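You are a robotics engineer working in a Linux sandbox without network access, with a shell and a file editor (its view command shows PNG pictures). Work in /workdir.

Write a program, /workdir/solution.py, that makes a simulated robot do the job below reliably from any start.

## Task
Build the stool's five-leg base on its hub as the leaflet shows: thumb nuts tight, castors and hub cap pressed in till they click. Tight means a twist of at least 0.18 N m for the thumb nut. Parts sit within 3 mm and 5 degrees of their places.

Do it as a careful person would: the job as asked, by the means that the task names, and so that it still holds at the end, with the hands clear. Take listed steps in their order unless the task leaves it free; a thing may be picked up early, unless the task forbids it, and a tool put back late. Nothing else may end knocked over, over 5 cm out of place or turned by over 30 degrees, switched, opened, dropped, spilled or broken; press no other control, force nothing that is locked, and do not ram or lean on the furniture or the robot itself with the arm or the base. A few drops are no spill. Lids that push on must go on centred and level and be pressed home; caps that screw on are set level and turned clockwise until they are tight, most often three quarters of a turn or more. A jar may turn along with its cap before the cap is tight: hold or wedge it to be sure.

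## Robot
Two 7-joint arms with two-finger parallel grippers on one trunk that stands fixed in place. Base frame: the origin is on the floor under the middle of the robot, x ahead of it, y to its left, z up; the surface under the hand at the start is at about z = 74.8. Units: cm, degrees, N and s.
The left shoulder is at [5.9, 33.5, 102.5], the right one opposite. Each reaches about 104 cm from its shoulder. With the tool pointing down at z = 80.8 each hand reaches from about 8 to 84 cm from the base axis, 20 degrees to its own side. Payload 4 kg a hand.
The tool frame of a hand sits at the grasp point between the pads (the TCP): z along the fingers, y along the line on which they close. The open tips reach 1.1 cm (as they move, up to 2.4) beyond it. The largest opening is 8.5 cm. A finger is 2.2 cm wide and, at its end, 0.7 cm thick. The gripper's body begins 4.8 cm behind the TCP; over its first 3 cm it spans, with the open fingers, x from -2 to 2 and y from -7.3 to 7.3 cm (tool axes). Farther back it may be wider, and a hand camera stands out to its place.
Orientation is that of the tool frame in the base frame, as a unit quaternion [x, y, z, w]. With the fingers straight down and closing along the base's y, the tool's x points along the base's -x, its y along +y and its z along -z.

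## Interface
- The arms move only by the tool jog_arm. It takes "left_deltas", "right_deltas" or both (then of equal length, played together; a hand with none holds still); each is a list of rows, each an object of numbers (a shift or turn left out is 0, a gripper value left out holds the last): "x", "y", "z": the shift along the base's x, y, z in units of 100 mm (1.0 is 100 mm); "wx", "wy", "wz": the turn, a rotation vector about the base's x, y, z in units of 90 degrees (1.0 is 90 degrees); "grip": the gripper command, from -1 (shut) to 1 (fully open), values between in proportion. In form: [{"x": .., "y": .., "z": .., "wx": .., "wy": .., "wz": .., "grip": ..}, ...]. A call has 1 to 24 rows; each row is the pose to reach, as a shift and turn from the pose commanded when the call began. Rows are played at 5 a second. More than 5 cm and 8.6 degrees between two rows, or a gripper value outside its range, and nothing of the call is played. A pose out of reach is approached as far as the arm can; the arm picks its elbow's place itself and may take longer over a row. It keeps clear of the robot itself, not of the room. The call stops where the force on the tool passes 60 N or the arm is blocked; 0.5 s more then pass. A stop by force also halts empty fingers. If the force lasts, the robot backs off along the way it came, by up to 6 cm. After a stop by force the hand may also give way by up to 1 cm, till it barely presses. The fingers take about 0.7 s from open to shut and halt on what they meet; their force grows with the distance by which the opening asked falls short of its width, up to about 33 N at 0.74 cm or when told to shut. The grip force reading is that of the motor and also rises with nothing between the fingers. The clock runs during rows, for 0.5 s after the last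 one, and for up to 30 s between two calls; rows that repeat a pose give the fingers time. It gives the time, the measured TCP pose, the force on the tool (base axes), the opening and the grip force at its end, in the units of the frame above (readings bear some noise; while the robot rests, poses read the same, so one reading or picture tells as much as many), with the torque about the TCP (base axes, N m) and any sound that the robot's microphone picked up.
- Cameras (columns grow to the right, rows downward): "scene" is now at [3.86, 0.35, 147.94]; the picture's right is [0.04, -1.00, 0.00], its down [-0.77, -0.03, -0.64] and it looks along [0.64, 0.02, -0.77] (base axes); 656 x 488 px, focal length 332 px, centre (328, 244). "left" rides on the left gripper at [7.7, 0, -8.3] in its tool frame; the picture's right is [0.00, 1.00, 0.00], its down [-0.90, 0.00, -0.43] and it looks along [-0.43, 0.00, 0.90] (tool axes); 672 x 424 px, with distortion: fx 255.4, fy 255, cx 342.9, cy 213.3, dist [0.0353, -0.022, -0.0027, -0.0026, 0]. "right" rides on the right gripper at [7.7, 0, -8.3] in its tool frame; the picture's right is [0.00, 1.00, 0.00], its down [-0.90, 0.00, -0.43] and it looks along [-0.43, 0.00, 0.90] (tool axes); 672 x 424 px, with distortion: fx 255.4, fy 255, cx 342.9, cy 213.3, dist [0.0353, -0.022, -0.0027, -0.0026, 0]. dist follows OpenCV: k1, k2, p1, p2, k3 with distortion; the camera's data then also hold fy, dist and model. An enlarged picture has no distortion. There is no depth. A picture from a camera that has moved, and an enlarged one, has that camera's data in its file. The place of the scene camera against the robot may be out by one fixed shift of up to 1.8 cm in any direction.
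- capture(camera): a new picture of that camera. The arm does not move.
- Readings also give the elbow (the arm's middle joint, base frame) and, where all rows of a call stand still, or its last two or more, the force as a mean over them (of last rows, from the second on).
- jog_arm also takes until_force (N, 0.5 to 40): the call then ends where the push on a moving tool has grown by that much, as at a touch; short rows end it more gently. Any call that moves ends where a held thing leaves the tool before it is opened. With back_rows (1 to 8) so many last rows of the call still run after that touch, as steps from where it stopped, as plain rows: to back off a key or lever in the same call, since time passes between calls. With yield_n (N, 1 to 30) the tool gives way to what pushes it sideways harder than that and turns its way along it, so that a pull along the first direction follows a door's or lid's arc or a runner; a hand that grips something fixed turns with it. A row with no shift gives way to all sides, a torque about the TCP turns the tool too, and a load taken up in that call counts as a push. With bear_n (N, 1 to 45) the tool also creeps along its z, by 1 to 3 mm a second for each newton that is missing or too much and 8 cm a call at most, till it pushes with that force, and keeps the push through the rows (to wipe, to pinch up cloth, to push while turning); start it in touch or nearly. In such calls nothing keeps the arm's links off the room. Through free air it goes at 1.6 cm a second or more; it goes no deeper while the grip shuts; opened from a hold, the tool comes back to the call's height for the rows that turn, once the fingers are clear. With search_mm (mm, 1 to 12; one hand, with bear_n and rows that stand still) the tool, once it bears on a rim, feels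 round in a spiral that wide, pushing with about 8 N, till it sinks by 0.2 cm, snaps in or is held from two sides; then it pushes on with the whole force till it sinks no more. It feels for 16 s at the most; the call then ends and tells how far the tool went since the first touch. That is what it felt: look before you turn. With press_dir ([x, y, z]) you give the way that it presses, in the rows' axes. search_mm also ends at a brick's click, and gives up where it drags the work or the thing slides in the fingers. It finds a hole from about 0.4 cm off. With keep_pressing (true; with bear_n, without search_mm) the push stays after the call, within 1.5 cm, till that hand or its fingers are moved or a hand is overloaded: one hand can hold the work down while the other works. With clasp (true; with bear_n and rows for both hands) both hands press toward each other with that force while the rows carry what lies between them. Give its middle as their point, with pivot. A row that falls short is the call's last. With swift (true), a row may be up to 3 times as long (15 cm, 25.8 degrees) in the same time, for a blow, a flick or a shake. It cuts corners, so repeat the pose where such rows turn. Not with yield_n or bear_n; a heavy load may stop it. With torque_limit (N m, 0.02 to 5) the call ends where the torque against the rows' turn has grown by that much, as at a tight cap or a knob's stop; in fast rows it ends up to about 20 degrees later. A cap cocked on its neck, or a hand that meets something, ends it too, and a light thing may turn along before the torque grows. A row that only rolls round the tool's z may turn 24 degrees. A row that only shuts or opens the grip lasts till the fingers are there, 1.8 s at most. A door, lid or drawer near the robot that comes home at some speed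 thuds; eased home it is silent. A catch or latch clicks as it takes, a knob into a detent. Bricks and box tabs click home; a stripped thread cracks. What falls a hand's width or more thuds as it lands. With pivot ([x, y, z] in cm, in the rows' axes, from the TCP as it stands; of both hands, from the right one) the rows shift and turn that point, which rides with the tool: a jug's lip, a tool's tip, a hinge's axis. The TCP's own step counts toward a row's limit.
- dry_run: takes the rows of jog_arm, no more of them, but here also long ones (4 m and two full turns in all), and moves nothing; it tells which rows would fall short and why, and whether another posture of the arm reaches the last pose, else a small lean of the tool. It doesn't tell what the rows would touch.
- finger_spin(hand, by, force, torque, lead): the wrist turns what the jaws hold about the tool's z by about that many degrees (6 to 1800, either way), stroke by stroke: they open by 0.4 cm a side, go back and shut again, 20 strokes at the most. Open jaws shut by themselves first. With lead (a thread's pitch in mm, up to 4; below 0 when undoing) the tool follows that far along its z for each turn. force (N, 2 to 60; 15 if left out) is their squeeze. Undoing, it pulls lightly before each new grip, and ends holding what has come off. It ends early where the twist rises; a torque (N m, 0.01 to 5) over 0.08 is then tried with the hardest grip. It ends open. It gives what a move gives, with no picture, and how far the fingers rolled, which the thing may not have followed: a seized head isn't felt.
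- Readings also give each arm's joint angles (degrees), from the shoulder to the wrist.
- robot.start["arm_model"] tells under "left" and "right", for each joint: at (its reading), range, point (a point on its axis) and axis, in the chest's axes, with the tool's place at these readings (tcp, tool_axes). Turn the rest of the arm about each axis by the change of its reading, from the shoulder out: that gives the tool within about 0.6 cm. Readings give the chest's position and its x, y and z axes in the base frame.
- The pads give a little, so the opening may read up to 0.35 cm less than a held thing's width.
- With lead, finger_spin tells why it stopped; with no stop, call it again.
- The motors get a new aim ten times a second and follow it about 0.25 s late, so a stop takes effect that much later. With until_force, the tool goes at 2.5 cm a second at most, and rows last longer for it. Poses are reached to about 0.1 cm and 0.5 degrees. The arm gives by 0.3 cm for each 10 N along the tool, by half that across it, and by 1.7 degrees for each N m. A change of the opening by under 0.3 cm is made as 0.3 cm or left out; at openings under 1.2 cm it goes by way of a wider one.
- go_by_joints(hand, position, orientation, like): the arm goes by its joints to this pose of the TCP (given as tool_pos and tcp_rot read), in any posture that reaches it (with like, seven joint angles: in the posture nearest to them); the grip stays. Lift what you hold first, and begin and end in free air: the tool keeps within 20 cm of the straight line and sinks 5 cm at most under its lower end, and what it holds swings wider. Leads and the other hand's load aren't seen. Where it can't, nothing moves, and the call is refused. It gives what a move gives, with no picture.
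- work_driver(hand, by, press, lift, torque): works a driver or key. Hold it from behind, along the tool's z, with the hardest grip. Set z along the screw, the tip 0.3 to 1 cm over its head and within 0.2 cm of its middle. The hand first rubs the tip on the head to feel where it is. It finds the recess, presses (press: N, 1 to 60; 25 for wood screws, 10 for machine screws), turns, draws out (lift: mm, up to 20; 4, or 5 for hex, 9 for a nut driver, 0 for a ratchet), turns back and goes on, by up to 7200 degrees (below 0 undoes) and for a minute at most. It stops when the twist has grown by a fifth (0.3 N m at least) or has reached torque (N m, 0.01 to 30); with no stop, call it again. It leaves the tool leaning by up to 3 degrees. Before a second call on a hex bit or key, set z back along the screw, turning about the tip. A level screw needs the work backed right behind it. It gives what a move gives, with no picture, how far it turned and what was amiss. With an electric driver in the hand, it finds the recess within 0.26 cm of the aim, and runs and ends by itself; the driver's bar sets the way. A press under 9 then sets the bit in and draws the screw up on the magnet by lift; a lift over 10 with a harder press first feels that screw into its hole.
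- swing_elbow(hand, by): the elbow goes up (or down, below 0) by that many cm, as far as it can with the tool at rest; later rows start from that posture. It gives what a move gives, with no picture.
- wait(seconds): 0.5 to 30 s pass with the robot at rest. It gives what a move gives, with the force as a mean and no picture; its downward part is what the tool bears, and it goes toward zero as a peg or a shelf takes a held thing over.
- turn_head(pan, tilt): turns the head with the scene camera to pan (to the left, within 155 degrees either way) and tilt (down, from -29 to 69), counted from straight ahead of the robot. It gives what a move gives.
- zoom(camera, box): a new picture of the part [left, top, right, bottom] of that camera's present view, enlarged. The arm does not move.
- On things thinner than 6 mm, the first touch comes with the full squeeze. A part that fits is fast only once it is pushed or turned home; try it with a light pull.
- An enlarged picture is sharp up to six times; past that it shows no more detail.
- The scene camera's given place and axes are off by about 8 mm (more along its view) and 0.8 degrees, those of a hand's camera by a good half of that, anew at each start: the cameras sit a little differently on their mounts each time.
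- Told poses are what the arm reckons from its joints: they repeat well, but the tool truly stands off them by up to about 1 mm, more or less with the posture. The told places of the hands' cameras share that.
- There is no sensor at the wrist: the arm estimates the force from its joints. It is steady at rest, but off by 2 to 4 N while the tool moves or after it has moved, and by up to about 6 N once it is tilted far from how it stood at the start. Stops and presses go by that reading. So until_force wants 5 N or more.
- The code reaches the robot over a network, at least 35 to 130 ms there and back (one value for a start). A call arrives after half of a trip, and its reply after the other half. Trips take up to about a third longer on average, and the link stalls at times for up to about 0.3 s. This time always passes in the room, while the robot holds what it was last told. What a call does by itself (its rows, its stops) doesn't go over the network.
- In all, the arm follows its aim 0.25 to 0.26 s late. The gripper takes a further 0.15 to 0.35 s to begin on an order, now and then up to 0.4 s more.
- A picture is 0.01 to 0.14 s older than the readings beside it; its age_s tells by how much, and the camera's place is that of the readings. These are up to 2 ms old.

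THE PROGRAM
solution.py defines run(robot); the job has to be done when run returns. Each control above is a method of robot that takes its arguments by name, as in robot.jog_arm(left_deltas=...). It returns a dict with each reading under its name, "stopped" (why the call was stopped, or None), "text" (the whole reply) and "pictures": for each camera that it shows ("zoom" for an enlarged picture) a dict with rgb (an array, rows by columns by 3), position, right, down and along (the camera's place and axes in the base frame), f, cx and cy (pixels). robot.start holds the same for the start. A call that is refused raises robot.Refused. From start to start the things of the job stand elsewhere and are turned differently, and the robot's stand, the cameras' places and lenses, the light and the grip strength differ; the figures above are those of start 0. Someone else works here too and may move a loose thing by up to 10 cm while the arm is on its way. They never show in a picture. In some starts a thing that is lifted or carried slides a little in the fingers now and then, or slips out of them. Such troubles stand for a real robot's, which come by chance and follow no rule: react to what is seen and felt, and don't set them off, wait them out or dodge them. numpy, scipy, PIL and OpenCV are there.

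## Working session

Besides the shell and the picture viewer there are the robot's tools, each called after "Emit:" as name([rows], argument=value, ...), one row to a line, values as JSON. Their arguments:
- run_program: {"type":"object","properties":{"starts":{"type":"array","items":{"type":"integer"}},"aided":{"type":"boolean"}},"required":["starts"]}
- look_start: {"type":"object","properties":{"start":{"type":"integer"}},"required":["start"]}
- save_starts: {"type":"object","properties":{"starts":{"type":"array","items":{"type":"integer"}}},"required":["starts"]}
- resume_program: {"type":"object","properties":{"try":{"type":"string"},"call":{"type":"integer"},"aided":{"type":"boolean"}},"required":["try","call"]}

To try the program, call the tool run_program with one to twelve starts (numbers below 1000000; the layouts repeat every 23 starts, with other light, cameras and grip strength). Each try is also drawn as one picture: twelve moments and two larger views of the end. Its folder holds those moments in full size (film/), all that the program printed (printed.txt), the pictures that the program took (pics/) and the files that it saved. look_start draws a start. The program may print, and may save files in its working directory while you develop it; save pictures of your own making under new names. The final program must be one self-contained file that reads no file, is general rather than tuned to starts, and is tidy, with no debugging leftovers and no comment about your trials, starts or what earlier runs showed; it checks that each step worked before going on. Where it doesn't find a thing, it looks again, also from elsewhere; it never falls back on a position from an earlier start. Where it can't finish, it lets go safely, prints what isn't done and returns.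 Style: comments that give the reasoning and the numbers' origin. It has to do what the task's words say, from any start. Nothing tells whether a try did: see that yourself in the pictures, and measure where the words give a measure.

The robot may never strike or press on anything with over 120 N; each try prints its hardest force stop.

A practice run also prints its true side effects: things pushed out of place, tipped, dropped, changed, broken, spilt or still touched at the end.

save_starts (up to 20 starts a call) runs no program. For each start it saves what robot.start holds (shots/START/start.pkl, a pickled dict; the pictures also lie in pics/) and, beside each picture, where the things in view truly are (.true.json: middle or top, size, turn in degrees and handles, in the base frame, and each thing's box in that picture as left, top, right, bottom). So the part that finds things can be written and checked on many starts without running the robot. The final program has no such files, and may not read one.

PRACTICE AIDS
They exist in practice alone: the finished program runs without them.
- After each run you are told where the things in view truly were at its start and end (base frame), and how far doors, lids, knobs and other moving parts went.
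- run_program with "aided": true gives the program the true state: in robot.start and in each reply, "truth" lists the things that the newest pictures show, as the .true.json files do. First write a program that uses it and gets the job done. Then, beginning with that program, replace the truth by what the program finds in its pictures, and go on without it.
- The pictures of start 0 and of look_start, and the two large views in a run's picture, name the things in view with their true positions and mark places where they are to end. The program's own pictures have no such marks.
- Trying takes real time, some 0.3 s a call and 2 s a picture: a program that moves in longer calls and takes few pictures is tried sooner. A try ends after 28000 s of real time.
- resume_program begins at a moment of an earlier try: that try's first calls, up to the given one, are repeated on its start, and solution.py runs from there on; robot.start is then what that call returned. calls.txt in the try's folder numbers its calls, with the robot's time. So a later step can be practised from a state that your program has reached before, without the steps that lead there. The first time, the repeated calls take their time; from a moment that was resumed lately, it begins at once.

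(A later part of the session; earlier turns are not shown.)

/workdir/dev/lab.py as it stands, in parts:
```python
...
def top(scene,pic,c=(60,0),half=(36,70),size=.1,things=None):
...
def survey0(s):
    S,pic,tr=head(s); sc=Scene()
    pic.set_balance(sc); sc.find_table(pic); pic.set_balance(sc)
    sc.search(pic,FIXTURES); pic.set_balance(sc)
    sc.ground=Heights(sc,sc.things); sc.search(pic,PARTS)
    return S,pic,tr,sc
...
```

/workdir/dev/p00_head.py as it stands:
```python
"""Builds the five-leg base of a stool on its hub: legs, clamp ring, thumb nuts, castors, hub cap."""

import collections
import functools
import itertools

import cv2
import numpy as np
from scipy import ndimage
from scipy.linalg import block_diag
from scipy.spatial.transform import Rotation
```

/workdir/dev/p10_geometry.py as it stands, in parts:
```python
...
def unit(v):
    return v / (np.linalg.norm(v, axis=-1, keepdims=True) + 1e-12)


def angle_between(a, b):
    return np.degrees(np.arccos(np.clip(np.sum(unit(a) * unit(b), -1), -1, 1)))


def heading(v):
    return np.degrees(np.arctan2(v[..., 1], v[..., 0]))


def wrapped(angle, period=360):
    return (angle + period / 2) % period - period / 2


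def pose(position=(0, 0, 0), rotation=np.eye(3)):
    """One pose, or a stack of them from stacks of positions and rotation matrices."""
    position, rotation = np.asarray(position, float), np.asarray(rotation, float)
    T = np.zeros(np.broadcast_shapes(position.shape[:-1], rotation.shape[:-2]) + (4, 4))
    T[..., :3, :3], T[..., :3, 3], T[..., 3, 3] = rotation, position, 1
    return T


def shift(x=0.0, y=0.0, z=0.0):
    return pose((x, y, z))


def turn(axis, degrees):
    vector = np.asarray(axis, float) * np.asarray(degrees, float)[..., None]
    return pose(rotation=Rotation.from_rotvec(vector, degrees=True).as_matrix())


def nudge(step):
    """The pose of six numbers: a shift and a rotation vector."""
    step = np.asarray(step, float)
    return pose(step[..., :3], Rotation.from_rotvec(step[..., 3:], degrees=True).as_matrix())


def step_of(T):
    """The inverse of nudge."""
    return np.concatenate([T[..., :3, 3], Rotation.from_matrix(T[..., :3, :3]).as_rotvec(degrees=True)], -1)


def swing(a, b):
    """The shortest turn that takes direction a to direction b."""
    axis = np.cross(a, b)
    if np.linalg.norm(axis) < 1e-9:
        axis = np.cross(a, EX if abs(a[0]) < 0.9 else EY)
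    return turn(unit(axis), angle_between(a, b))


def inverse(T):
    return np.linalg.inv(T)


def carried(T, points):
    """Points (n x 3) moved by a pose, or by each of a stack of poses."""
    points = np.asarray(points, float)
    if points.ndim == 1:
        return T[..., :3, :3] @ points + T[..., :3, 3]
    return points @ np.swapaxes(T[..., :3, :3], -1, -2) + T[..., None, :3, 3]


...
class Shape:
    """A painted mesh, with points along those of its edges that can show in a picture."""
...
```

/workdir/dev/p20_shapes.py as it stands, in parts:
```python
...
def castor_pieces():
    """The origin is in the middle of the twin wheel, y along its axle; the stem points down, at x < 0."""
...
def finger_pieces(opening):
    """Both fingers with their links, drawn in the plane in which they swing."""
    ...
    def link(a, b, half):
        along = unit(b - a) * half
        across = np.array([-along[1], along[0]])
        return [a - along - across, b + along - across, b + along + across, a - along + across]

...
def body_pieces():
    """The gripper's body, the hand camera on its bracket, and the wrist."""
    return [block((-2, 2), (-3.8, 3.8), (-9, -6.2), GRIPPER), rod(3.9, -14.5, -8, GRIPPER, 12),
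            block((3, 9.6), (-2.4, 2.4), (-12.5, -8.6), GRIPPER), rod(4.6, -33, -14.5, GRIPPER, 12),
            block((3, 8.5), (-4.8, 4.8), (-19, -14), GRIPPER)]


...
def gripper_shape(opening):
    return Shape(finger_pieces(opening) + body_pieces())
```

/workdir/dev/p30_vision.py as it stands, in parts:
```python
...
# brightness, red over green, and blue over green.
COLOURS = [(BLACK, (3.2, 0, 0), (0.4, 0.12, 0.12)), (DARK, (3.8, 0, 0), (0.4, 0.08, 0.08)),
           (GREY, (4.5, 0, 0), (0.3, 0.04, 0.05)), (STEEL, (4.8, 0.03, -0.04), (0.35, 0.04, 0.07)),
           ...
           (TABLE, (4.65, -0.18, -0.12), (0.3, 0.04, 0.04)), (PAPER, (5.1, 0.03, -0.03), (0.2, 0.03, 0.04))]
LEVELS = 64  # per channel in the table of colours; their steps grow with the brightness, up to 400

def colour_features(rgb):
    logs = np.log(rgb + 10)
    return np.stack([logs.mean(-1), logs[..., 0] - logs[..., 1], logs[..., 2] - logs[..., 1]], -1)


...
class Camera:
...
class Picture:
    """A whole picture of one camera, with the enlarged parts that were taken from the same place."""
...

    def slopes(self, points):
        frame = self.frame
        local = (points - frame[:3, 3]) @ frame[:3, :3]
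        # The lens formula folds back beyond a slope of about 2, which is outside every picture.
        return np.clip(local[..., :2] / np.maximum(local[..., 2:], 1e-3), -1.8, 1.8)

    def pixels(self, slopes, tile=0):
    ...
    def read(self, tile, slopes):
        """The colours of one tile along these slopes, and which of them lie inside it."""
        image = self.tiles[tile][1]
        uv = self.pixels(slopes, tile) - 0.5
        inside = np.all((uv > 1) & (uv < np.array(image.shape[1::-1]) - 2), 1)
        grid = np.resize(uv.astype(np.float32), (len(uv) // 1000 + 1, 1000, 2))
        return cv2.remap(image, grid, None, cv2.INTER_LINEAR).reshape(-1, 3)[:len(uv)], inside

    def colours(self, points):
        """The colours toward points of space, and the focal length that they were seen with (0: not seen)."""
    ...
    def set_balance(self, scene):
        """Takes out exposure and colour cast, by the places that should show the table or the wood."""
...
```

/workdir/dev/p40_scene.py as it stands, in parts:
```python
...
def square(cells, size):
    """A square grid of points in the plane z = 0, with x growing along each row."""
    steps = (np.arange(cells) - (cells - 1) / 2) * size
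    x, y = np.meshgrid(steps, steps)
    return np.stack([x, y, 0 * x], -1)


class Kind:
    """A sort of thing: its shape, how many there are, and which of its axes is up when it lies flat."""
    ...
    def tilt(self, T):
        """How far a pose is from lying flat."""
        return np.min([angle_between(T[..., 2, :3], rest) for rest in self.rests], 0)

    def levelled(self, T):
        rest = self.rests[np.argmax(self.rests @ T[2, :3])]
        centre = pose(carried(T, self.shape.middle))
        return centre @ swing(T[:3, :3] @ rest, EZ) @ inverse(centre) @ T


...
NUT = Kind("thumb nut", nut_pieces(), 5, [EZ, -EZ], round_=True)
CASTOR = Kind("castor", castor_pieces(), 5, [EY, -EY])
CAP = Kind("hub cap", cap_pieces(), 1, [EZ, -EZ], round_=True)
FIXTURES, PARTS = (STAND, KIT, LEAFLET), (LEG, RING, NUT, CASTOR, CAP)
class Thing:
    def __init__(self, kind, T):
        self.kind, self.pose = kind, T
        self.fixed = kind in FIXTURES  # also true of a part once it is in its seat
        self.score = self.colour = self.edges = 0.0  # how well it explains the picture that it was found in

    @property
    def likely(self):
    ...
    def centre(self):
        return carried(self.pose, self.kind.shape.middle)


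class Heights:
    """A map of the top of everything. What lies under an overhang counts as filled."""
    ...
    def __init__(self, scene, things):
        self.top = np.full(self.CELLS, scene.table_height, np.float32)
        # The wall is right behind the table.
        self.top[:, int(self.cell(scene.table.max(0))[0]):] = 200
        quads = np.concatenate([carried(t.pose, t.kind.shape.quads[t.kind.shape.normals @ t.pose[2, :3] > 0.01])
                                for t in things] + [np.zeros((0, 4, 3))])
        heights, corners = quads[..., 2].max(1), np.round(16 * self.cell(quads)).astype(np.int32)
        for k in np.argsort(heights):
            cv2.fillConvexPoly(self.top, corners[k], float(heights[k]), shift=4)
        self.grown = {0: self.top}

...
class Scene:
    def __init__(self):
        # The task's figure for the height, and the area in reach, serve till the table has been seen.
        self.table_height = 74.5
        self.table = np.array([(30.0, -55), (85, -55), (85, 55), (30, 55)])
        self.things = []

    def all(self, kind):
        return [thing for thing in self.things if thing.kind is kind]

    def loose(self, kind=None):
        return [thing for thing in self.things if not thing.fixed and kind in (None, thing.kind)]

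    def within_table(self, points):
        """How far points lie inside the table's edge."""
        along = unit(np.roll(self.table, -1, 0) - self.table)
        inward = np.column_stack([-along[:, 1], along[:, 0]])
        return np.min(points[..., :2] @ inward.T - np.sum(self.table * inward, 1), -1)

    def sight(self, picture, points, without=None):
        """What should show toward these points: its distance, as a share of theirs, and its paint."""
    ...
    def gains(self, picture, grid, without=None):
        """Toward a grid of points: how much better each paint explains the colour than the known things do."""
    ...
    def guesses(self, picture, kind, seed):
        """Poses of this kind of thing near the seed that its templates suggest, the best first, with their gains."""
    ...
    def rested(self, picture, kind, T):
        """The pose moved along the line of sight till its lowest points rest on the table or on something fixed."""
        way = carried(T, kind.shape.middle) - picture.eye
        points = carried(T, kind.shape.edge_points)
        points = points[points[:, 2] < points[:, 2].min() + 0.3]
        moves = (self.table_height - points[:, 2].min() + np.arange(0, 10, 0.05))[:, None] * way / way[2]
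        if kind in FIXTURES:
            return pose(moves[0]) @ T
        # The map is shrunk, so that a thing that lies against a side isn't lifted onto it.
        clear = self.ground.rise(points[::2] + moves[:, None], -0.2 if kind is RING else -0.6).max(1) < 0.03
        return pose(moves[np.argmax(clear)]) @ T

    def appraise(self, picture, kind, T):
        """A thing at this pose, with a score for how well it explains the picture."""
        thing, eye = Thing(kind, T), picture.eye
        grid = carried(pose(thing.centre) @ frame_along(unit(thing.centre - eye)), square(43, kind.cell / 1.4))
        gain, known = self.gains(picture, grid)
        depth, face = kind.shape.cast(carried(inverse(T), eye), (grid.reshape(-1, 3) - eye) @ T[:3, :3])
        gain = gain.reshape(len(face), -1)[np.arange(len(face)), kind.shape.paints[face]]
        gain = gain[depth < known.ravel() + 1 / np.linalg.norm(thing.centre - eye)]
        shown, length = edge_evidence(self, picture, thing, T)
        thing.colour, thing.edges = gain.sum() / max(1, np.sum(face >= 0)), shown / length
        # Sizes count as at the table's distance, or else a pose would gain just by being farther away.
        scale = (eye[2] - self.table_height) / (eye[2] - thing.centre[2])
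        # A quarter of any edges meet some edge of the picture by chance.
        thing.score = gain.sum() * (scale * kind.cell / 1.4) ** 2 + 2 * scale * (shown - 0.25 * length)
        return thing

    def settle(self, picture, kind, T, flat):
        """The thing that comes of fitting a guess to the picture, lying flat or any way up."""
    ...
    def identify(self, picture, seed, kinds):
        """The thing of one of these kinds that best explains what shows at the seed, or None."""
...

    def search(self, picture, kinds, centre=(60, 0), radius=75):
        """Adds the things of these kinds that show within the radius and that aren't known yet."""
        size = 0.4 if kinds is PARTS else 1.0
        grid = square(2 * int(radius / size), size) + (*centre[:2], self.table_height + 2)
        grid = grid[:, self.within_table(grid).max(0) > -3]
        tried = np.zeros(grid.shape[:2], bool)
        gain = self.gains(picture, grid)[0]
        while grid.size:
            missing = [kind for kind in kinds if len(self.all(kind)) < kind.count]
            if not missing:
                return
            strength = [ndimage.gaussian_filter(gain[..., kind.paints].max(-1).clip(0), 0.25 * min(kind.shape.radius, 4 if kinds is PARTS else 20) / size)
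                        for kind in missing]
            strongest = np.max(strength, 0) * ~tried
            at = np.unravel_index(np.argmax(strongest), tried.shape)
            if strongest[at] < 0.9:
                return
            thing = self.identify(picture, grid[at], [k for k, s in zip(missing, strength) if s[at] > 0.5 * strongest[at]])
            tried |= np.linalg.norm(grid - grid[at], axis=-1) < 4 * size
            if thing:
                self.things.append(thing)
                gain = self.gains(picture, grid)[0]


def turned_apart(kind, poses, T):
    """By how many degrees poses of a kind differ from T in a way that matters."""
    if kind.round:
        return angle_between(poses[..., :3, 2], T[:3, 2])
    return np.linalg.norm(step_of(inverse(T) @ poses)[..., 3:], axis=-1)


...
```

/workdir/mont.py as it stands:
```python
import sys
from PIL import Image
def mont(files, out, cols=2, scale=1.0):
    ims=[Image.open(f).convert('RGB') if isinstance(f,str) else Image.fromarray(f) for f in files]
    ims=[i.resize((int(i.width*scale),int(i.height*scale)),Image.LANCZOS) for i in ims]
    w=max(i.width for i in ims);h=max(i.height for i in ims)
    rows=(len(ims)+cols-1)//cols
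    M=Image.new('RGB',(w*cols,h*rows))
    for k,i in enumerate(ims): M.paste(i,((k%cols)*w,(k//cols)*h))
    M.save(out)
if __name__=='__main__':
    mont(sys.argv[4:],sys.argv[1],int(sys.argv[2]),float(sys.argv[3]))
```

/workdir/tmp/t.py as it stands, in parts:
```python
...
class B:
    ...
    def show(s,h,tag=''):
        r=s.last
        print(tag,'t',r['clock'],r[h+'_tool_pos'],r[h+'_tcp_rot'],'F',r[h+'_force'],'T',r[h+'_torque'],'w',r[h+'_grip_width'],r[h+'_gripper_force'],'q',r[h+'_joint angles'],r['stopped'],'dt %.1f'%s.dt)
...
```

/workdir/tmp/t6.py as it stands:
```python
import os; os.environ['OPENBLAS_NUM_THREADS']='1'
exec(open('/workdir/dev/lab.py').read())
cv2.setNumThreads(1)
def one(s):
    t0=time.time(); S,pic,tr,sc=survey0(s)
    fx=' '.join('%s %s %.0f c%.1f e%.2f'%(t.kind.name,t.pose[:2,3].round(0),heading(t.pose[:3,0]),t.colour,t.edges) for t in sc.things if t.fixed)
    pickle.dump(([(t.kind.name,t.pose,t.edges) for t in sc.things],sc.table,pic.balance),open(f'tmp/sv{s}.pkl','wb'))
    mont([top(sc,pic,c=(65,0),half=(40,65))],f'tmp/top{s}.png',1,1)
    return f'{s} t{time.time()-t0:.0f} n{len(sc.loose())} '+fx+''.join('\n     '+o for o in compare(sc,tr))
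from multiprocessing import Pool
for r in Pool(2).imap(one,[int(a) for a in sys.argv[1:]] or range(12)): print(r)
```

```bash
cd /workdir; python - <<'E'
import re
p='dev/p30_vision.py'; s=open(p).read()
a=s.index('COLOURS = ['); b=s.index('LEVELS = 64')
s=s[:a]+'''# Steel has a second colour for where it mirrors the wall, and black for holes in the wood.
COLOURS = [(BLACK, (3.1, 0, 0), (0.4, 0.1, 0.1)), (BLACK, (3.8, 0.13, -0.27), (0.25, 0.1, 0.15)),
           (DARK, (3.85, -0.01, -0.03), (0.4, 0.07, 0.07)), (GREY, (4.6, -0.01, 0), (0.3, 0.035, 0.05)),
           (STEEL, (4.9, -0.01, -0.01), (0.35, 0.035, 0.05)), (STEEL, (4.8, 0.04, -0.1), (0.25, 0.03, 0.05)),
           (RED, (4.3, 0.85, -0.1), (0.35, 0.22, 0.12)), (BRASS, (4.1, 0.28, -0.7), (0.5, 0.15, 0.27)),
           (BLUE, (4.4, -0.4, 0.42), (0.35, 0.12, 0.12)), (WOOD, (4.72, 0.115, -0.25), (0.3, 0.035, 0.055)),
           (TABLE, (4.6, -0.165, -0.115), (0.3, 0.04, 0.035)), (PAPER, (5.1, 0.01, -0.03), (0.2, 0.03, 0.04))]
'''+s[b:]
s=s.replace('''    def slopes(self, points):
''','''    def cropped(self):
        """Only the enlarged parts."""
        part = copy.copy(self)
        part.tiles = self.tiles[1:]
        return part

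    def slopes(self, points):
''')
open(p,'w').write(s)
p='dev/p00_head.py'; s=open(p).read()
s=s.replace('import collections\n','import collections\nimport copy\n'); open(p,'w').write(s)
E
python tmp/t6.py
```

```text
0 t8 n17 hub [51.  4.] 0 c2.8 e0.51 kit [ 52. -21.] 0 c2.3 e0.62 leaflet [78.  4.] 0 c0.7 e0.50
1 t8 n17 kit [ 53. -31.] 0 c2.4 e0.45 hub [52. -5.] 1 c2.5 e0.30 leaflet [80. -7.] 0 c0.8 e0.51
2 t8 n17 kit [ 48. -26.] -0 c2.4 e0.56 hub [46. -1.] 0 c2.7 e0.43 leaflet [72. -5.] -1 c0.9 e0.51
3 t8 n17 kit [ 53. -20.] -1 c2.5 e0.57 hub [52.  5.] -2 c2.6 e0.35 leaflet [80.  4.] -1 c0.8 e0.59
     thumb nut@[69.2, -30.2, 76.0] d[ 0.8 -0.3 -0.8] tilt 0/0 dy 0 c3.0 e0.89
     thumb nut@[68.4, -39.5, 76.0] d[ 0.7 -0.5 -0.8] tilt 0/0 dy 0 c2.9 e0.92
4 t9 n17 hub [56. 10.] -1 c2.8 e0.47 kit [ 57. -14.] -1 c2.3 e0.72 leaflet [82. 13.] -1 c0.9 e0.62
5 t9 n17 kit [ 64. -27.] -0 c2.4 e0.55 hub [62. -2.] 0 c2.7 e0.57 leaflet [89. -5.] 2 c0.7 e0.85
6 t8 n17 kit [ 47. -25.] 0 c2.4 e0.68 hub [46. -1.] -0 c2.8 e0.60 leaflet [73.  1.] 2 c0.9 e0.93
7 t8 n17 kit [62. -9.] -0 c2.3 e0.71 hub [61. 15.] 0 c2.7 e0.49 leaflet [84. 25.] -5 c0.9 e0.72
8 t8 n17 kit [ 52. -25.] 1 c2.3 e0.54 hub [50.  1.] 3 c2.7 e0.37 leaflet [78.  2.] 2 c0.8 e0.55
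9 t10 n17 kit [ 55. -25.] 1 c2.2 e0.41 hub [54. -1.] -1 c2.6 e0.34 leaflet [80. -2.] 0 c0.8 e0.50
     leg@[74.4, 29.2, 75.2] d[-0.6 -0.5  0.6] tilt 8/0 dy -3 c2.1 e0.67
     clamp ring@[46.2, -38.0, 76.2] d[-4.6  6.   6.2] tilt 95/0 dy 0 c1.2 e0.22
10 t8 n17 kit [ 62. -26.] -1 c2.2 e0.59 hub [61. -1.] -1 c2.6 e0.30 leaflet [81.  9.] 0 c1.1 e0.49
11 t8 n17 kit [ 64. -27.] -0 c2.3 e0.64 hub [62. -2.] -0 c2.6 e0.56 leaflet [89. -7.] -3 c0.8 e0.72
```

```bash
cd /workdir; python - <<'E'
exec(open('/workdir/dev/lab.py').read())
S,pic,tr,sc=survey0(9)
r=sc.all(RING)[0]; sc.things.remove(r)
a=top(sc,pic,c=(47,-37),half=(14,16),size=.05,things=[r])
g=square(140,.2)+(47,-37,76); G=sc.gains(pic,g)[0]
b=np.clip(G[...,STEEL].T[::-1,::-1]*40+128,0,255).astype(np.uint8); b=cv2.resize(np.dstack([b]*3),(560,560))
mont([a,b],'tmp/a.png',2,1)
seed=np.array([46.2,-38,76.])
P,s=sc.guesses(pic,RING,seed); print(s[:8],RING.tilt(P[:8]))
for flat in (1,):
    t=sc.settle(pic,RING,pose((47,-37,76)),flat); print(t.pose[:3,3],t.colour,t.edges,t.score,r.score)
print(colour_features(pic.colours(np.array([[47,-33,76.],[43,-38,76],[51,-38,76],[47,-42,76]]))[0]))
E
```

```text
[244.12 241.66 241.2  241.15 240.95 238.6  236.99 236.98] [ 2.54 78.23 78.08  4.79  2.54  8.33  4.79 78.23]
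[ 46.51 -37.41  76.1 ] 1.4532010646224711 0.18185849538995047 146.44410512940001 88.9470705148774
[[ 4.8   0.03 -0.11]
 [ 5.02 -0.02  0.02]
 [ 4.79  0.05 -0.11]
 [ 4.64  0.06 -0.11]]
```

View /workdir/tmp/a.png

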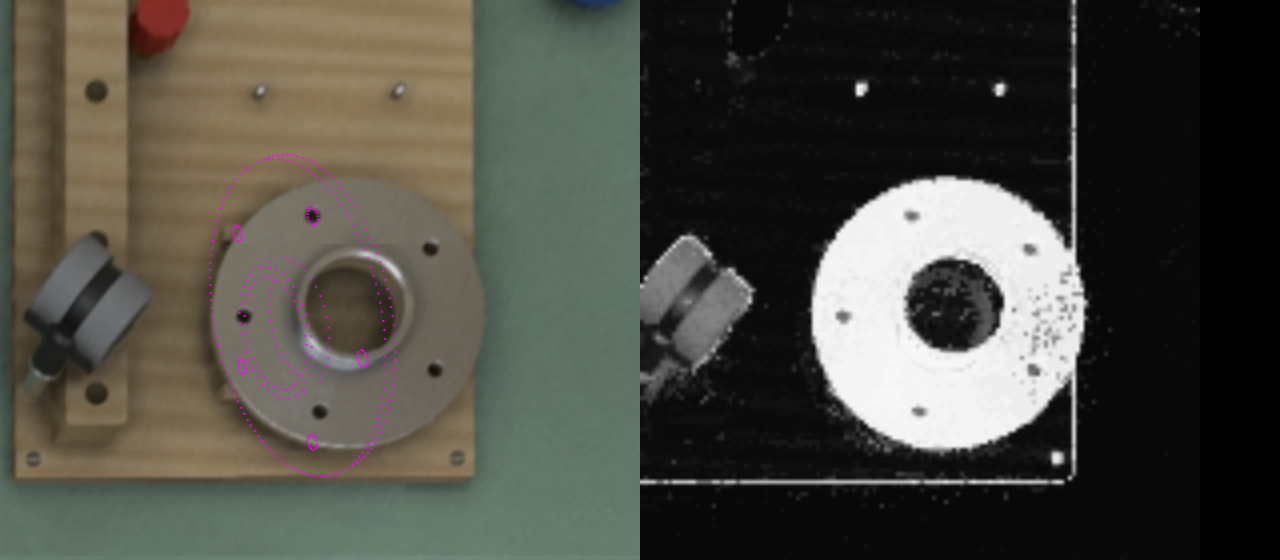

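```bash
cd /workdir; python - <<'E'
exec(open('/workdir/dev/lab.py').read())
S,pic,tr,sc=survey0(9)
r=sc.all(RING)[0]; sc.things.remove(r)
seed=np.array([46.2,-38,76.])
P,s=sc.guesses(pic,RING,seed)
ims=[]
for k in (0,3):
    T=sc.rested(pic,RING,RING.levelled(P[k])); t0=sc.appraise(pic,RING,T)
    t=sc.settle(pic,RING,P[k],True); print(P[k][:3,3],P[k][2,2],T[:3,3],t0.colour,t0.edges,'->',t.pose[:3,3],t.colour,t.edges,t.score)
    ims+=[top(sc,pic,c=(47,-37),half=(10,10),size=.05,things=[x]) for x in (t0,t)]
mont(ims,'tmp/a.png',4,.8)
E
```

```text
[ 45.52 -38.67  75.4 ] 0.9990190268807811 [ 45.11 -38.32  76.1 ] 2.4312250484320685 0.3855857401484166 -> [ 45.08 -38.13  76.1 ] 2.499300600614162 0.5113449916381577 337.78539404950874
[ 45.47 -38.72  75.4 ] 0.996513703704588 [ 45.11 -38.32  76.1 ] 2.43137048791956 0.36166703432246 -> [ 45.08 -38.13  76.1 ] 2.492622154985549 0.5071525278483202 335.9657831220933
```

View /workdir/tmp/a.png

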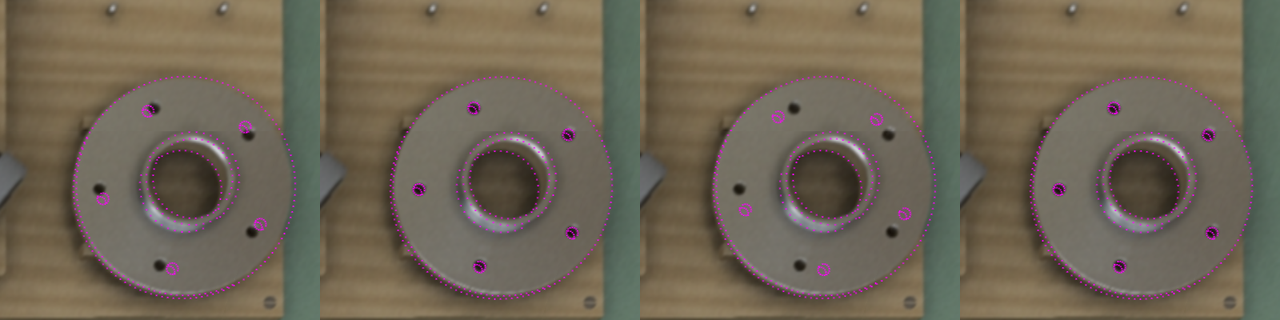

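```bash
cd /workdir; python - <<'E'
p='dev/p40_scene.py'; s=open(p).read()
s=s.replace('''CASTOR = Kind("castor", castor_pieces(), 5, [EY, -EY])''','''CASTOR = Kind("castor", castor_pieces(), 5, [EY, -EY, EZ])''')
s=s.replace('''        self.score = self.colour = self.edges = 0.0  # how well it explains the picture that it was found in
''','''        self.score = self.colour = self.edges = 0.0  # how well it explains the picture that it was found in
        self.seen_in = None  # that picture
''')
s=s.replace('''        points = carried(T, kind.shape.edge_points)
        points = points[points[:, 2] < points[:, 2].min() + 0.3]
''','''        points = kind.shape.edge_points
        if kind is CASTOR and T[2, 2] > 0.95:
            # An upright castor can only be standing on its collar, with the stem in a hole.
            points = points[points[:, 2] > -STEM_COLLAR - 0.01]
        points = carried(T, points)
        points = points[points[:, 2] < points[:, 2].min() + 0.3]
''')
s=s.replace('''        thing, eye = Thing(kind, T), picture.eye
        grid = carried(pose(thing.centre)''','''        thing, eye = Thing(kind, T), picture.eye
        thing.seen_in = picture
        grid = carried(pose(thing.centre)''')
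a=s.index('    def search(self'); b=s.index('def turned_apart')
s=s[:a]+'''    def search(self, picture, kinds, centre, radius):
        """Adds the things of these kinds that show within the radius and that aren't known yet."""
        size, widest = (0.4, 4) if kinds is PARTS else (1.0, 20)
        grid = square(2 * int(radius / size), size) + (*centre[:2], self.table_height + 2)
        tried = self.within_table(grid) < -3
        gain, misses = None, 0
        while misses < 10:
            missing = [kind for kind in kinds if len(self.all(kind)) < kind.count]
            if not missing:
                return
            if gain is None:
                gain = self.gains(picture, grid)[0].clip(0)
            strength = [ndimage.gaussian_filter(gain[..., kind.paints].max(-1), min(kind.shape.radius, widest) / 4 / size)
                        for kind in missing]
            strongest = np.max(strength, 0) * ~tried
            at = np.unravel_index(np.argmax(strongest), tried.shape)
            if strongest[at] < 0.9:
                return
            thing = self.identify(picture, grid[at], [k for k, s in zip(missing, strength) if s[at] > 0.5 * strongest[at]])
            tried |= np.linalg.norm(grid - grid[at], axis=-1) < 4 * size
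            if thing is None:
                misses += 1
                continue
            if thing.edges < 0.4 and kinds is PARTS:
                # The seed may have been on the thing's rim.
                seed = grid[np.unravel_index(np.argmax(gain[..., thing.kind.paints].max(-1) * 0 + strength[missing.index(thing.kind)]
                                                       * (np.linalg.norm(grid - thing.centre, axis=-1) < 12)), tried.shape)]
                thing = best_of([thing, self.identify(picture, seed, [thing.kind])])
            self.things.append(thing)
            gain = None

    def in_view(self, picture, thing):
        """The share of a thing that the picture would show."""
        points = carried(thing.pose, thing.kind.shape.corners)
        return np.mean((picture.colours(points)[1] > 0) & (self.sight(picture, points, thing)[0] > 0.97))

    def reconsider(self, picture, thing):
        """Fits a loose thing anew, or forgets it if the picture shows that it isn't there."""
        self.things.remove(thing)
        kind = thing.kind
        best = best_of([self.settle(picture, kind, thing.pose, kind.tilt(thing.pose) < 3)])
        if best is None or best.edges < 0.7:
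            best = best_of([best, self.identify(picture, thing.centre, [kind])])
        if best or self.appraise(picture, kind, thing.pose).colour > 0.8:
            self.things.append(best or thing)

    def refresh(self, picture, centre, radius):
        """Brings what is known of the loose things within the radius up to date."""
        self.ground = Heights(self, [thing for thing in self.things if thing.fixed])
        for thing in sorted(self.loose(), key=lambda thing: np.linalg.norm(thing.centre - picture.eye)):
            if np.linalg.norm((thing.centre - centre)[:2]) < radius and self.in_view(picture, thing) > 0.55:
                self.reconsider(picture, thing)
        # A thing that somebody has moved is up to 10 cm away.
        self.search(picture, PARTS, centre, radius + 10)

    def missing(self, kinds):
        return [kind for kind in kinds if len(self.all(kind)) < kind.count]


def best_of(things):
    return max((thing for thing in things if thing and thing.likely), key=lambda thing: thing.score, default=None)


'''+s[b:]
s=s.replace('''            if thing.edges < 0.4 and kinds is PARTS:
                # The seed may have been on the thing's rim.
                seed = grid[np.unravel_index(np.argmax(gain[..., thing.kind.paints].max(-1) * 0 + strength[missing.index(thing.kind)]
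                                                       * (np.linalg.norm(grid - thing.centre, axis=-1) < 12)), tried.shape)]
                thing = best_of([thing, self.identify(picture, seed, [thing.kind])])
''','''            if thing.edges < 0.4 and kinds is PARTS:
                # The seed may have been on the thing's rim: try again from its middle, at the seed's height.
                seed = thing.centre + (thing.centre - picture.eye) * (grid[at][2] - thing.centre[2]) / (thing.centre - picture.eye)[2]
                thing = best_of([thing, self.identify(picture, seed, [thing.kind])])
''')
s=s.replace('''            missing = [kind for kind in kinds if len(self.all(kind)) < kind.count]
''','''            missing = self.missing(kinds)
''')
s=s.replace('''        self.things = []

    def all(''','''        self.things = []
        self.ground = Heights(self, [])  # what loose things can lie on

    def all(''')
open(p,'w').write(s)
p='dev/lab.py'; s=open(p).read()
s=s.replace("sc.search(pic,FIXTURES);","sc.search(pic,FIXTURES,(60,0),75);").replace("sc.ground=Heights(sc,sc.things); sc.search(pic,PARTS)","sc.refresh(pic,np.array([60.,0,75]),65)")
open(p,'w').write(s)
E
cat > dev/p50_robot.py <<'E'


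# ----------------------------------------------------------------------------------------------
# The arms
# ----------------------------------------------------------------------------------------------

SHOULDER = np.array([5.9, 33.5, 102.5])  # the left one, from the task's text
UPPER_ARM, FOREARM, HAND = 42.1, 31.4, 31.0  # from the arm's model; the hand runs from the wrist to the TCP
GIVE = 0.03  # cm per N along the tool, from the task's text
HOVER = 8.0  # this far back along the fingers, the hand camera has the grasp point in the middle of its picture

Posture = collections.namedtuple("Posture", "stretch bend twist roll azimuth")


class Setback(Exception):
    """A step went otherwise than planned."""


def tool_pose(coordinates):
    """The tool's pose from seven numbers: position, lean from upright as a rotation vector, and the camera's heading."""
    coordinates = np.asarray(coordinates, float)
    return nudge(coordinates[..., :6]) @ turn(EZ, coordinates[..., 6]) @ turn(EX, 180)


def tool_coordinates(T):
    lean = swing(-EZ, T[:3, 2])
    return np.array([*T[:3, 3], *step_of(lean)[3:], heading((inverse(lean) @ T)[:3, 0])])


def lean_of(T):
    return angle_between(T[..., :3, 2], -EZ)


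def in_steps(corners, length, degrees=7.5):
    """Tool poses along straight lines through these coordinates, the first left out, at most so far apart."""
    steps = []
    for a, b in zip(corners, corners[1:]):
        turning = np.linalg.norm((b - a)[3:6]) + abs((b - a)[6])
        count = int(max(np.linalg.norm((b - a)[:3]) / length, turning / degrees)) + 1
        steps.extend(np.linspace(a, b, count + 1)[1:])
    return tool_pose(steps)


@functools.lru_cache(None)
def gripper_points(closed, opened):
    """Points on the fingers, as they stand at both openings, and points on the rest of the hand."""
    def thinned(pieces, spacing):
        shape = Shape(pieces, spacing)
        points = np.vstack([pieces[0][0].reshape(-1, 3), pieces[1][0].reshape(-1, 3), shape.corners, shape.edge_points])
        return points[np.unique(np.round(points / spacing), axis=0, return_index=True)[1]]

    return np.vstack([thinned(finger_pieces(opening), 0.7) for opening in {closed, opened}]), thinned(body_pieces(), 2.0)


def headroom(heights, T, closed, opened, margin):
    """How far the gripper stays above the map at tool poses T, with the margin to the sides."""
    fingers, body = gripper_points(round(closed, 1), round(opened, 1))
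    return -np.maximum(heights.rise(carried(T, fingers), margin).max(-1), heights.rise(carried(T, body), 1.0).max(-1) + 0.6)


class Link:
    """Passes calls to the robot and keeps its newest readings."""

    def __init__(self, robot):
        self.robot, self.readings = robot, robot.start

    def call(self, control, **arguments):
        try:
            reply = getattr(self.robot, control)(**arguments)
        except self.robot.Refused as refusal:
            raise Setback(f"{control} was refused: {refusal}") from refusal
        if "left_tool_pos" in reply:
            self.readings = reply
        return reply

    def picture(self, camera, boxes, **known):
        """A whole picture, and enlarged parts of it. boxes(picture) gives their corners in pixels."""
        picture = Picture(camera, self.call("capture", camera=camera.name)["pictures"][camera.name], **known)
        size = np.array(picture.tiles[0][1].shape[1::-1], float)
        for low, high in boxes(picture):
            # A zoom keeps the picture's proportions, and shows no more detail beyond six times.
            half = size / 2 * np.clip(np.max((high - low) / size), 1 / 6, 0.9)
            middle = np.clip((low + high) / 2, half, size - half)
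            reply = self.call("zoom", camera=camera.name, box=[*map(float, middle - half), *map(float, middle + half)])
            picture.add(reply["pictures"]["zoom"])
        return picture


class Arm:
    def __init__(self, link, name):
        self.link, self.name, self.camera = link, name, Camera(name)
        self.side = 1 if name == "left" else -1
        self.shoulder = SHOULDER * (1, self.side, 1)
        self.offset = np.zeros(3)  # makes the told places of the two arms agree
        # Beside the table and out of the head's view of it, with the last joint well inside its range.
        self.parking = tool_pose([28, 60 * self.side, 104, 0, 0, 0, -10 * self.side])

    def reading(self, what):
        return self.link.readings[f"{self.name}_{what}"]

    @property
    def tool(self):
        return pose(self.reading("tool_pos") + self.offset, Rotation.from_quat(self.reading("tcp_rot")).as_matrix())

    @property
    def opening(self):
        return self.reading("grip_width")

    def posture(self, T):
        """How the arm would stand for these tool poses, with its elbow up and, as it likes it, a little outward."""
        x, z = T[..., :3, 0], T[..., :3, 2]
        line = T[..., :3, 3] - HAND * z - self.shoulder
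        stretch, along = np.linalg.norm(line, axis=-1, keepdims=True), unit(line)
        up = unit(EZ - along * along[..., 2:])
        foot = (UPPER_ARM ** 2 - FOREARM ** 2 + stretch ** 2) / (2 * stretch)
        aside = unit(up + 0.15 * self.side * np.cross(up, along))
        elbow = foot * along + np.sqrt(np.maximum(UPPER_ARM ** 2 - foot ** 2, 1)) * aside
        forearm = line - elbow
        hinge = unit(np.cross(forearm, z))
        roll = np.degrees(np.arctan2(np.sum(x * hinge, -1), np.sum(x * np.cross(z, hinge), -1)))
        twist = angle_between(hinge, np.cross(elbow, forearm))
        return Posture(stretch[..., 0], angle_between(forearm, z), twist, roll, heading(line))

    def strain(self, T):
        """A cost that grows toward the ends of the joints' ranges, and is infinite beyond them."""
        p = self.posture(T)
        # Each entry: a value, where it begins to be awkward, and where it ends. The hard ends keep a little
        # inside the arm's model: elbow 2 to 145 degrees, wrist bend 117, last joint 175.
        ranges = [(p.stretch, 66, 72.3), (-p.stretch, -33, -25.3), (p.bend, 95, 112), (p.twist, 60, 140), (np.abs(p.roll), 110, 150)]
        shares = np.array([np.maximum(0, (value - easy) / (end - easy)) for value, easy, end in ranges])
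        return np.where(shares.max(0) > 1, np.inf, (shares ** 2).sum(0) + np.maximum(0, 25 - p.bend) / 25)

    def route(self, start, target, heights, load=np.zeros((0, 3)), roll=None):
        """The corners of a way that lifts the gripper and its load just enough to clear everything."""
        a, b = tool_coordinates(start), tool_coordinates(target)
        # The last joint can't pass its stop, so the hand may have to turn the long way round.
        now, then = self.posture(start), self.posture(target)
        expected = then.roll - (now.roll if roll is None else roll) + wrapped(then.azimuth - now.azimuth)
        b[6] = a[6] + expected + wrapped(b[6] - a[6] - expected)
        count = int(max(np.linalg.norm((b - a)[:3]) / 2.5, np.linalg.norm((b - a)[3:]) / 7)) + 1
        line = np.linspace(a, b, count + 1)
        if count > 1:
            points = carried(tool_pose(line), np.vstack([*gripper_points(4.0, 8.5), load]))
            rise = heights.rise(points, 1.6)
            # The wall is no thing to go over. Any loose thing that isn't on the map is under 6 cm high.
            rise = np.maximum(np.where(rise < 50, rise, 0) + 1.5, heights.table_height + 6 - points[..., 2])
            need = ndimage.maximum_filter1d(line[:, 2] + rise.max(1), 3)
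            line[:, 2] = np.maximum(line[:, 2], np.minimum(np.maximum.accumulate(need), np.maximum.accumulate(need[::-1])[::-1]))
        corners = np.vstack([a, line, b])
        return corners[np.append(True, np.abs(np.diff(corners, axis=0)).max(1) > 0)]

    @property
    def roll(self):
        return -self.side * self.reading("joint angles")[6]

    def rows(self, start, poses):
        shifts = (poses[:, :3, 3] - start[:3, 3]) / 10
        turns = step_of(poses @ inverse(start))[:, 3:] / 90
        return [dict(zip(("x", "y", "z", "wx", "wy", "wz"), map(float, row))) for row in np.hstack([shifts, turns])]

    def jog(self, rows, **options):
        reply = self.link.call("jog_arm", **{f"{self.name}_deltas": rows}, **options)
        if "left the tool" in (reply["stopped"] or ""):
            raise Setback("a part slipped out of the fingers")
        return reply

    def play(self, poses, **options):
        """Moves through the poses, and tells whether that went to the end."""
        start = self.tool
        # 23 rows turn by less than half a turn, so that their rotation vectors don't jump.
        for part in np.array_split(poses, (len(poses) + 22) // 23):
            if self.jog(self.rows(start, part), **options)["stopped"]:
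                return False
            start = part[-1]
        return True

    def is_at(self, target, length, degrees):
        step = step_of(inverse(target) @ self.tool)
        return np.linalg.norm(step[:3]) < length and np.linalg.norm(step[3:]) < degrees

    def move(self, target, step=1.5, **options):
        """Goes straight to a pose nearby, and tells whether it got there."""
        a, b = tool_coordinates(self.tool), tool_coordinates(target)
        b[6] = a[6] + wrapped(b[6] - a[6])
        return self.play(in_steps([a, b], step, 5), **options) and self.is_at(target, 0.5, 3)

    def move_exactly(self, target):
        """A second move takes out what the first one has left over."""
        return self.move(target) and (self.is_at(target, 0.025, 0.2) or self.move(target))

    def travel(self, target, heights, load=np.zeros((0, 3))):
        corners = self.route(self.tool, target, heights, load, self.roll)
        if len(corners) > 1 and not (self.play(in_steps(corners, 3.0)) and self.is_at(target, 0.7, 3)):
            raise Setback(f"the {self.name} arm fell short of a pose")

    def can_follow(self, targets, heights):
        """Asks the robot whether it would reach these poses one after the other."""
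        corners = [tool_coordinates(self.tool)]
        for k, target in enumerate(targets):
            route = self.route(targets[k - 1] if k else self.tool, target, heights, roll=None if k else self.roll)
            route[:, 6] += 360 * np.round((corners[-1][6] - route[0, 6]) / 360)
            corners.extend(route[np.unique(np.linspace(0, len(route) - 1, 7).round().astype(int))[1:]])
        rows = self.rows(self.tool, tool_pose(corners[1:]))
        return not any("short" in key for key in self.link.call("dry_run", **{f"{self.name}_deltas": rows}))

    def grip(self, opening):
        """Sets the fingers' opening; 0 is the hardest grip."""
        self.jog([{"grip": float(min(opening / 4.25 - 1, 1))}])

    def look(self, scene, point, radius):
        """A picture from where the hand is, with what lies within the radius of the point enlarged."""
        def boxes(picture):
            middle = picture.pixels(picture.slopes(point))
            half = picture.tiles[0][0]["f"] * radius / np.linalg.norm(point - picture.eye)
            return [(middle - half, middle + half)]

        gripper = gripper_shape(round(self.opening, 1)), self.tool
        picture = self.link.picture(self.camera, boxes, offset=self.offset, gripper=gripper)
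        picture.set_balance(scene)
        return picture

    def viewpoints(self, point, distance, heights):
        """Tool poses in reach and in free air from which the camera looks at the point, with their strains."""
        leans = np.vstack([np.zeros(3)] + [carried(turn(EZ, np.arange(0.0, 360, 45)), lean * EX) for lean in (20, 35)])
        poses = tool_pose([[*point, *lean, yaw] for lean in leans for yaw in range(0, 360, 30)])
        # The camera's place and way in the tool frame are those of the task's text.
        poses = poses @ pose(-np.array([7.7, 0, -8.3]) - distance * np.array([-0.43, 0, 0.9]))
        strain = self.strain(poses) + lean_of(poses) / 40
        good = np.isfinite(strain) & (headroom(heights, poses, 8.5, 8.5, 1.6) > 3)
        return poses[good], strain[good]

    def park(self, heights):
        if self.is_at(self.parking, 1, 5):
            return
        try:
            self.travel(self.parking, heights)
        except Setback:
            # The arm has wound itself into an odd posture; these are the joint angles of the usual one.
            self.move(shift(z=max(0, heights.table_height + 30 - self.tool[2, 3])) @ self.tool)
            self.link.call("go_by_joints", hand=self.name, position=self.parking[:3, 3].tolist(),
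                           orientation=Rotation.from_matrix(self.parking[:3, :3]).as_quat().tolist(),
                           like=[-50, 6, 0, 101, 0, 73, 61])
        if abs(self.reading("joint angles")[4]) > 8:
            # The elbow drifts outward as the arm works, and the planner counts on it being up.
            self.link.call("swing_elbow", hand=self.name, by=15)
E
python - <<'E'
p='/workdir/dev/p40_scene.py'; s=open(p).read()
s=s.replace('''        self.top = np.full(self.CELLS, scene.table_height, np.float32)
''','''        self.table_height = scene.table_height
        self.top = np.full(self.CELLS, scene.table_height, np.float32)
''')
open(p,'w').write(s)
E
python tmp/t6.py 9 1 3
```

```text
9 t11 n17 kit [ 55. -25.] 1 c2.2 e0.41 hub [54. -1.] -1 c2.6 e0.34 leaflet [80. -2.] 0 c0.8 e0.50
     leg@[74.4, 29.2, 75.2] d[-0.7 -0.5  0.6] tilt 8/0 dy -3 c2.1 e0.67
     castor@[44.4, -23.7, 78.1] d[ 1.2 -0.8 -1.8] tilt 0/5 dy 0 c2.7 e0.83
1 t10 n17 kit [ 53. -31.] 0 c2.4 e0.45 hub [52. -5.] 1 c2.5 e0.30 leaflet [80. -7.] 0 c0.8 e0.51
3 t8 n17 kit [ 53. -20.] -1 c2.5 e0.57 hub [52.  5.] -2 c2.6 e0.35 leaflet [80.  4.] -1 c0.8 e0.59
     thumb nut@[69.2, -30.2, 76.0] d[ 0.8 -0.3 -0.8] tilt 0/0 dy 0 c3.0 e0.89
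     thumb nut@[68.4, -39.5, 76.0] d[ 0.7 -0.5 -0.8] tilt 0/0 dy 0 c2.9 e0.92
```

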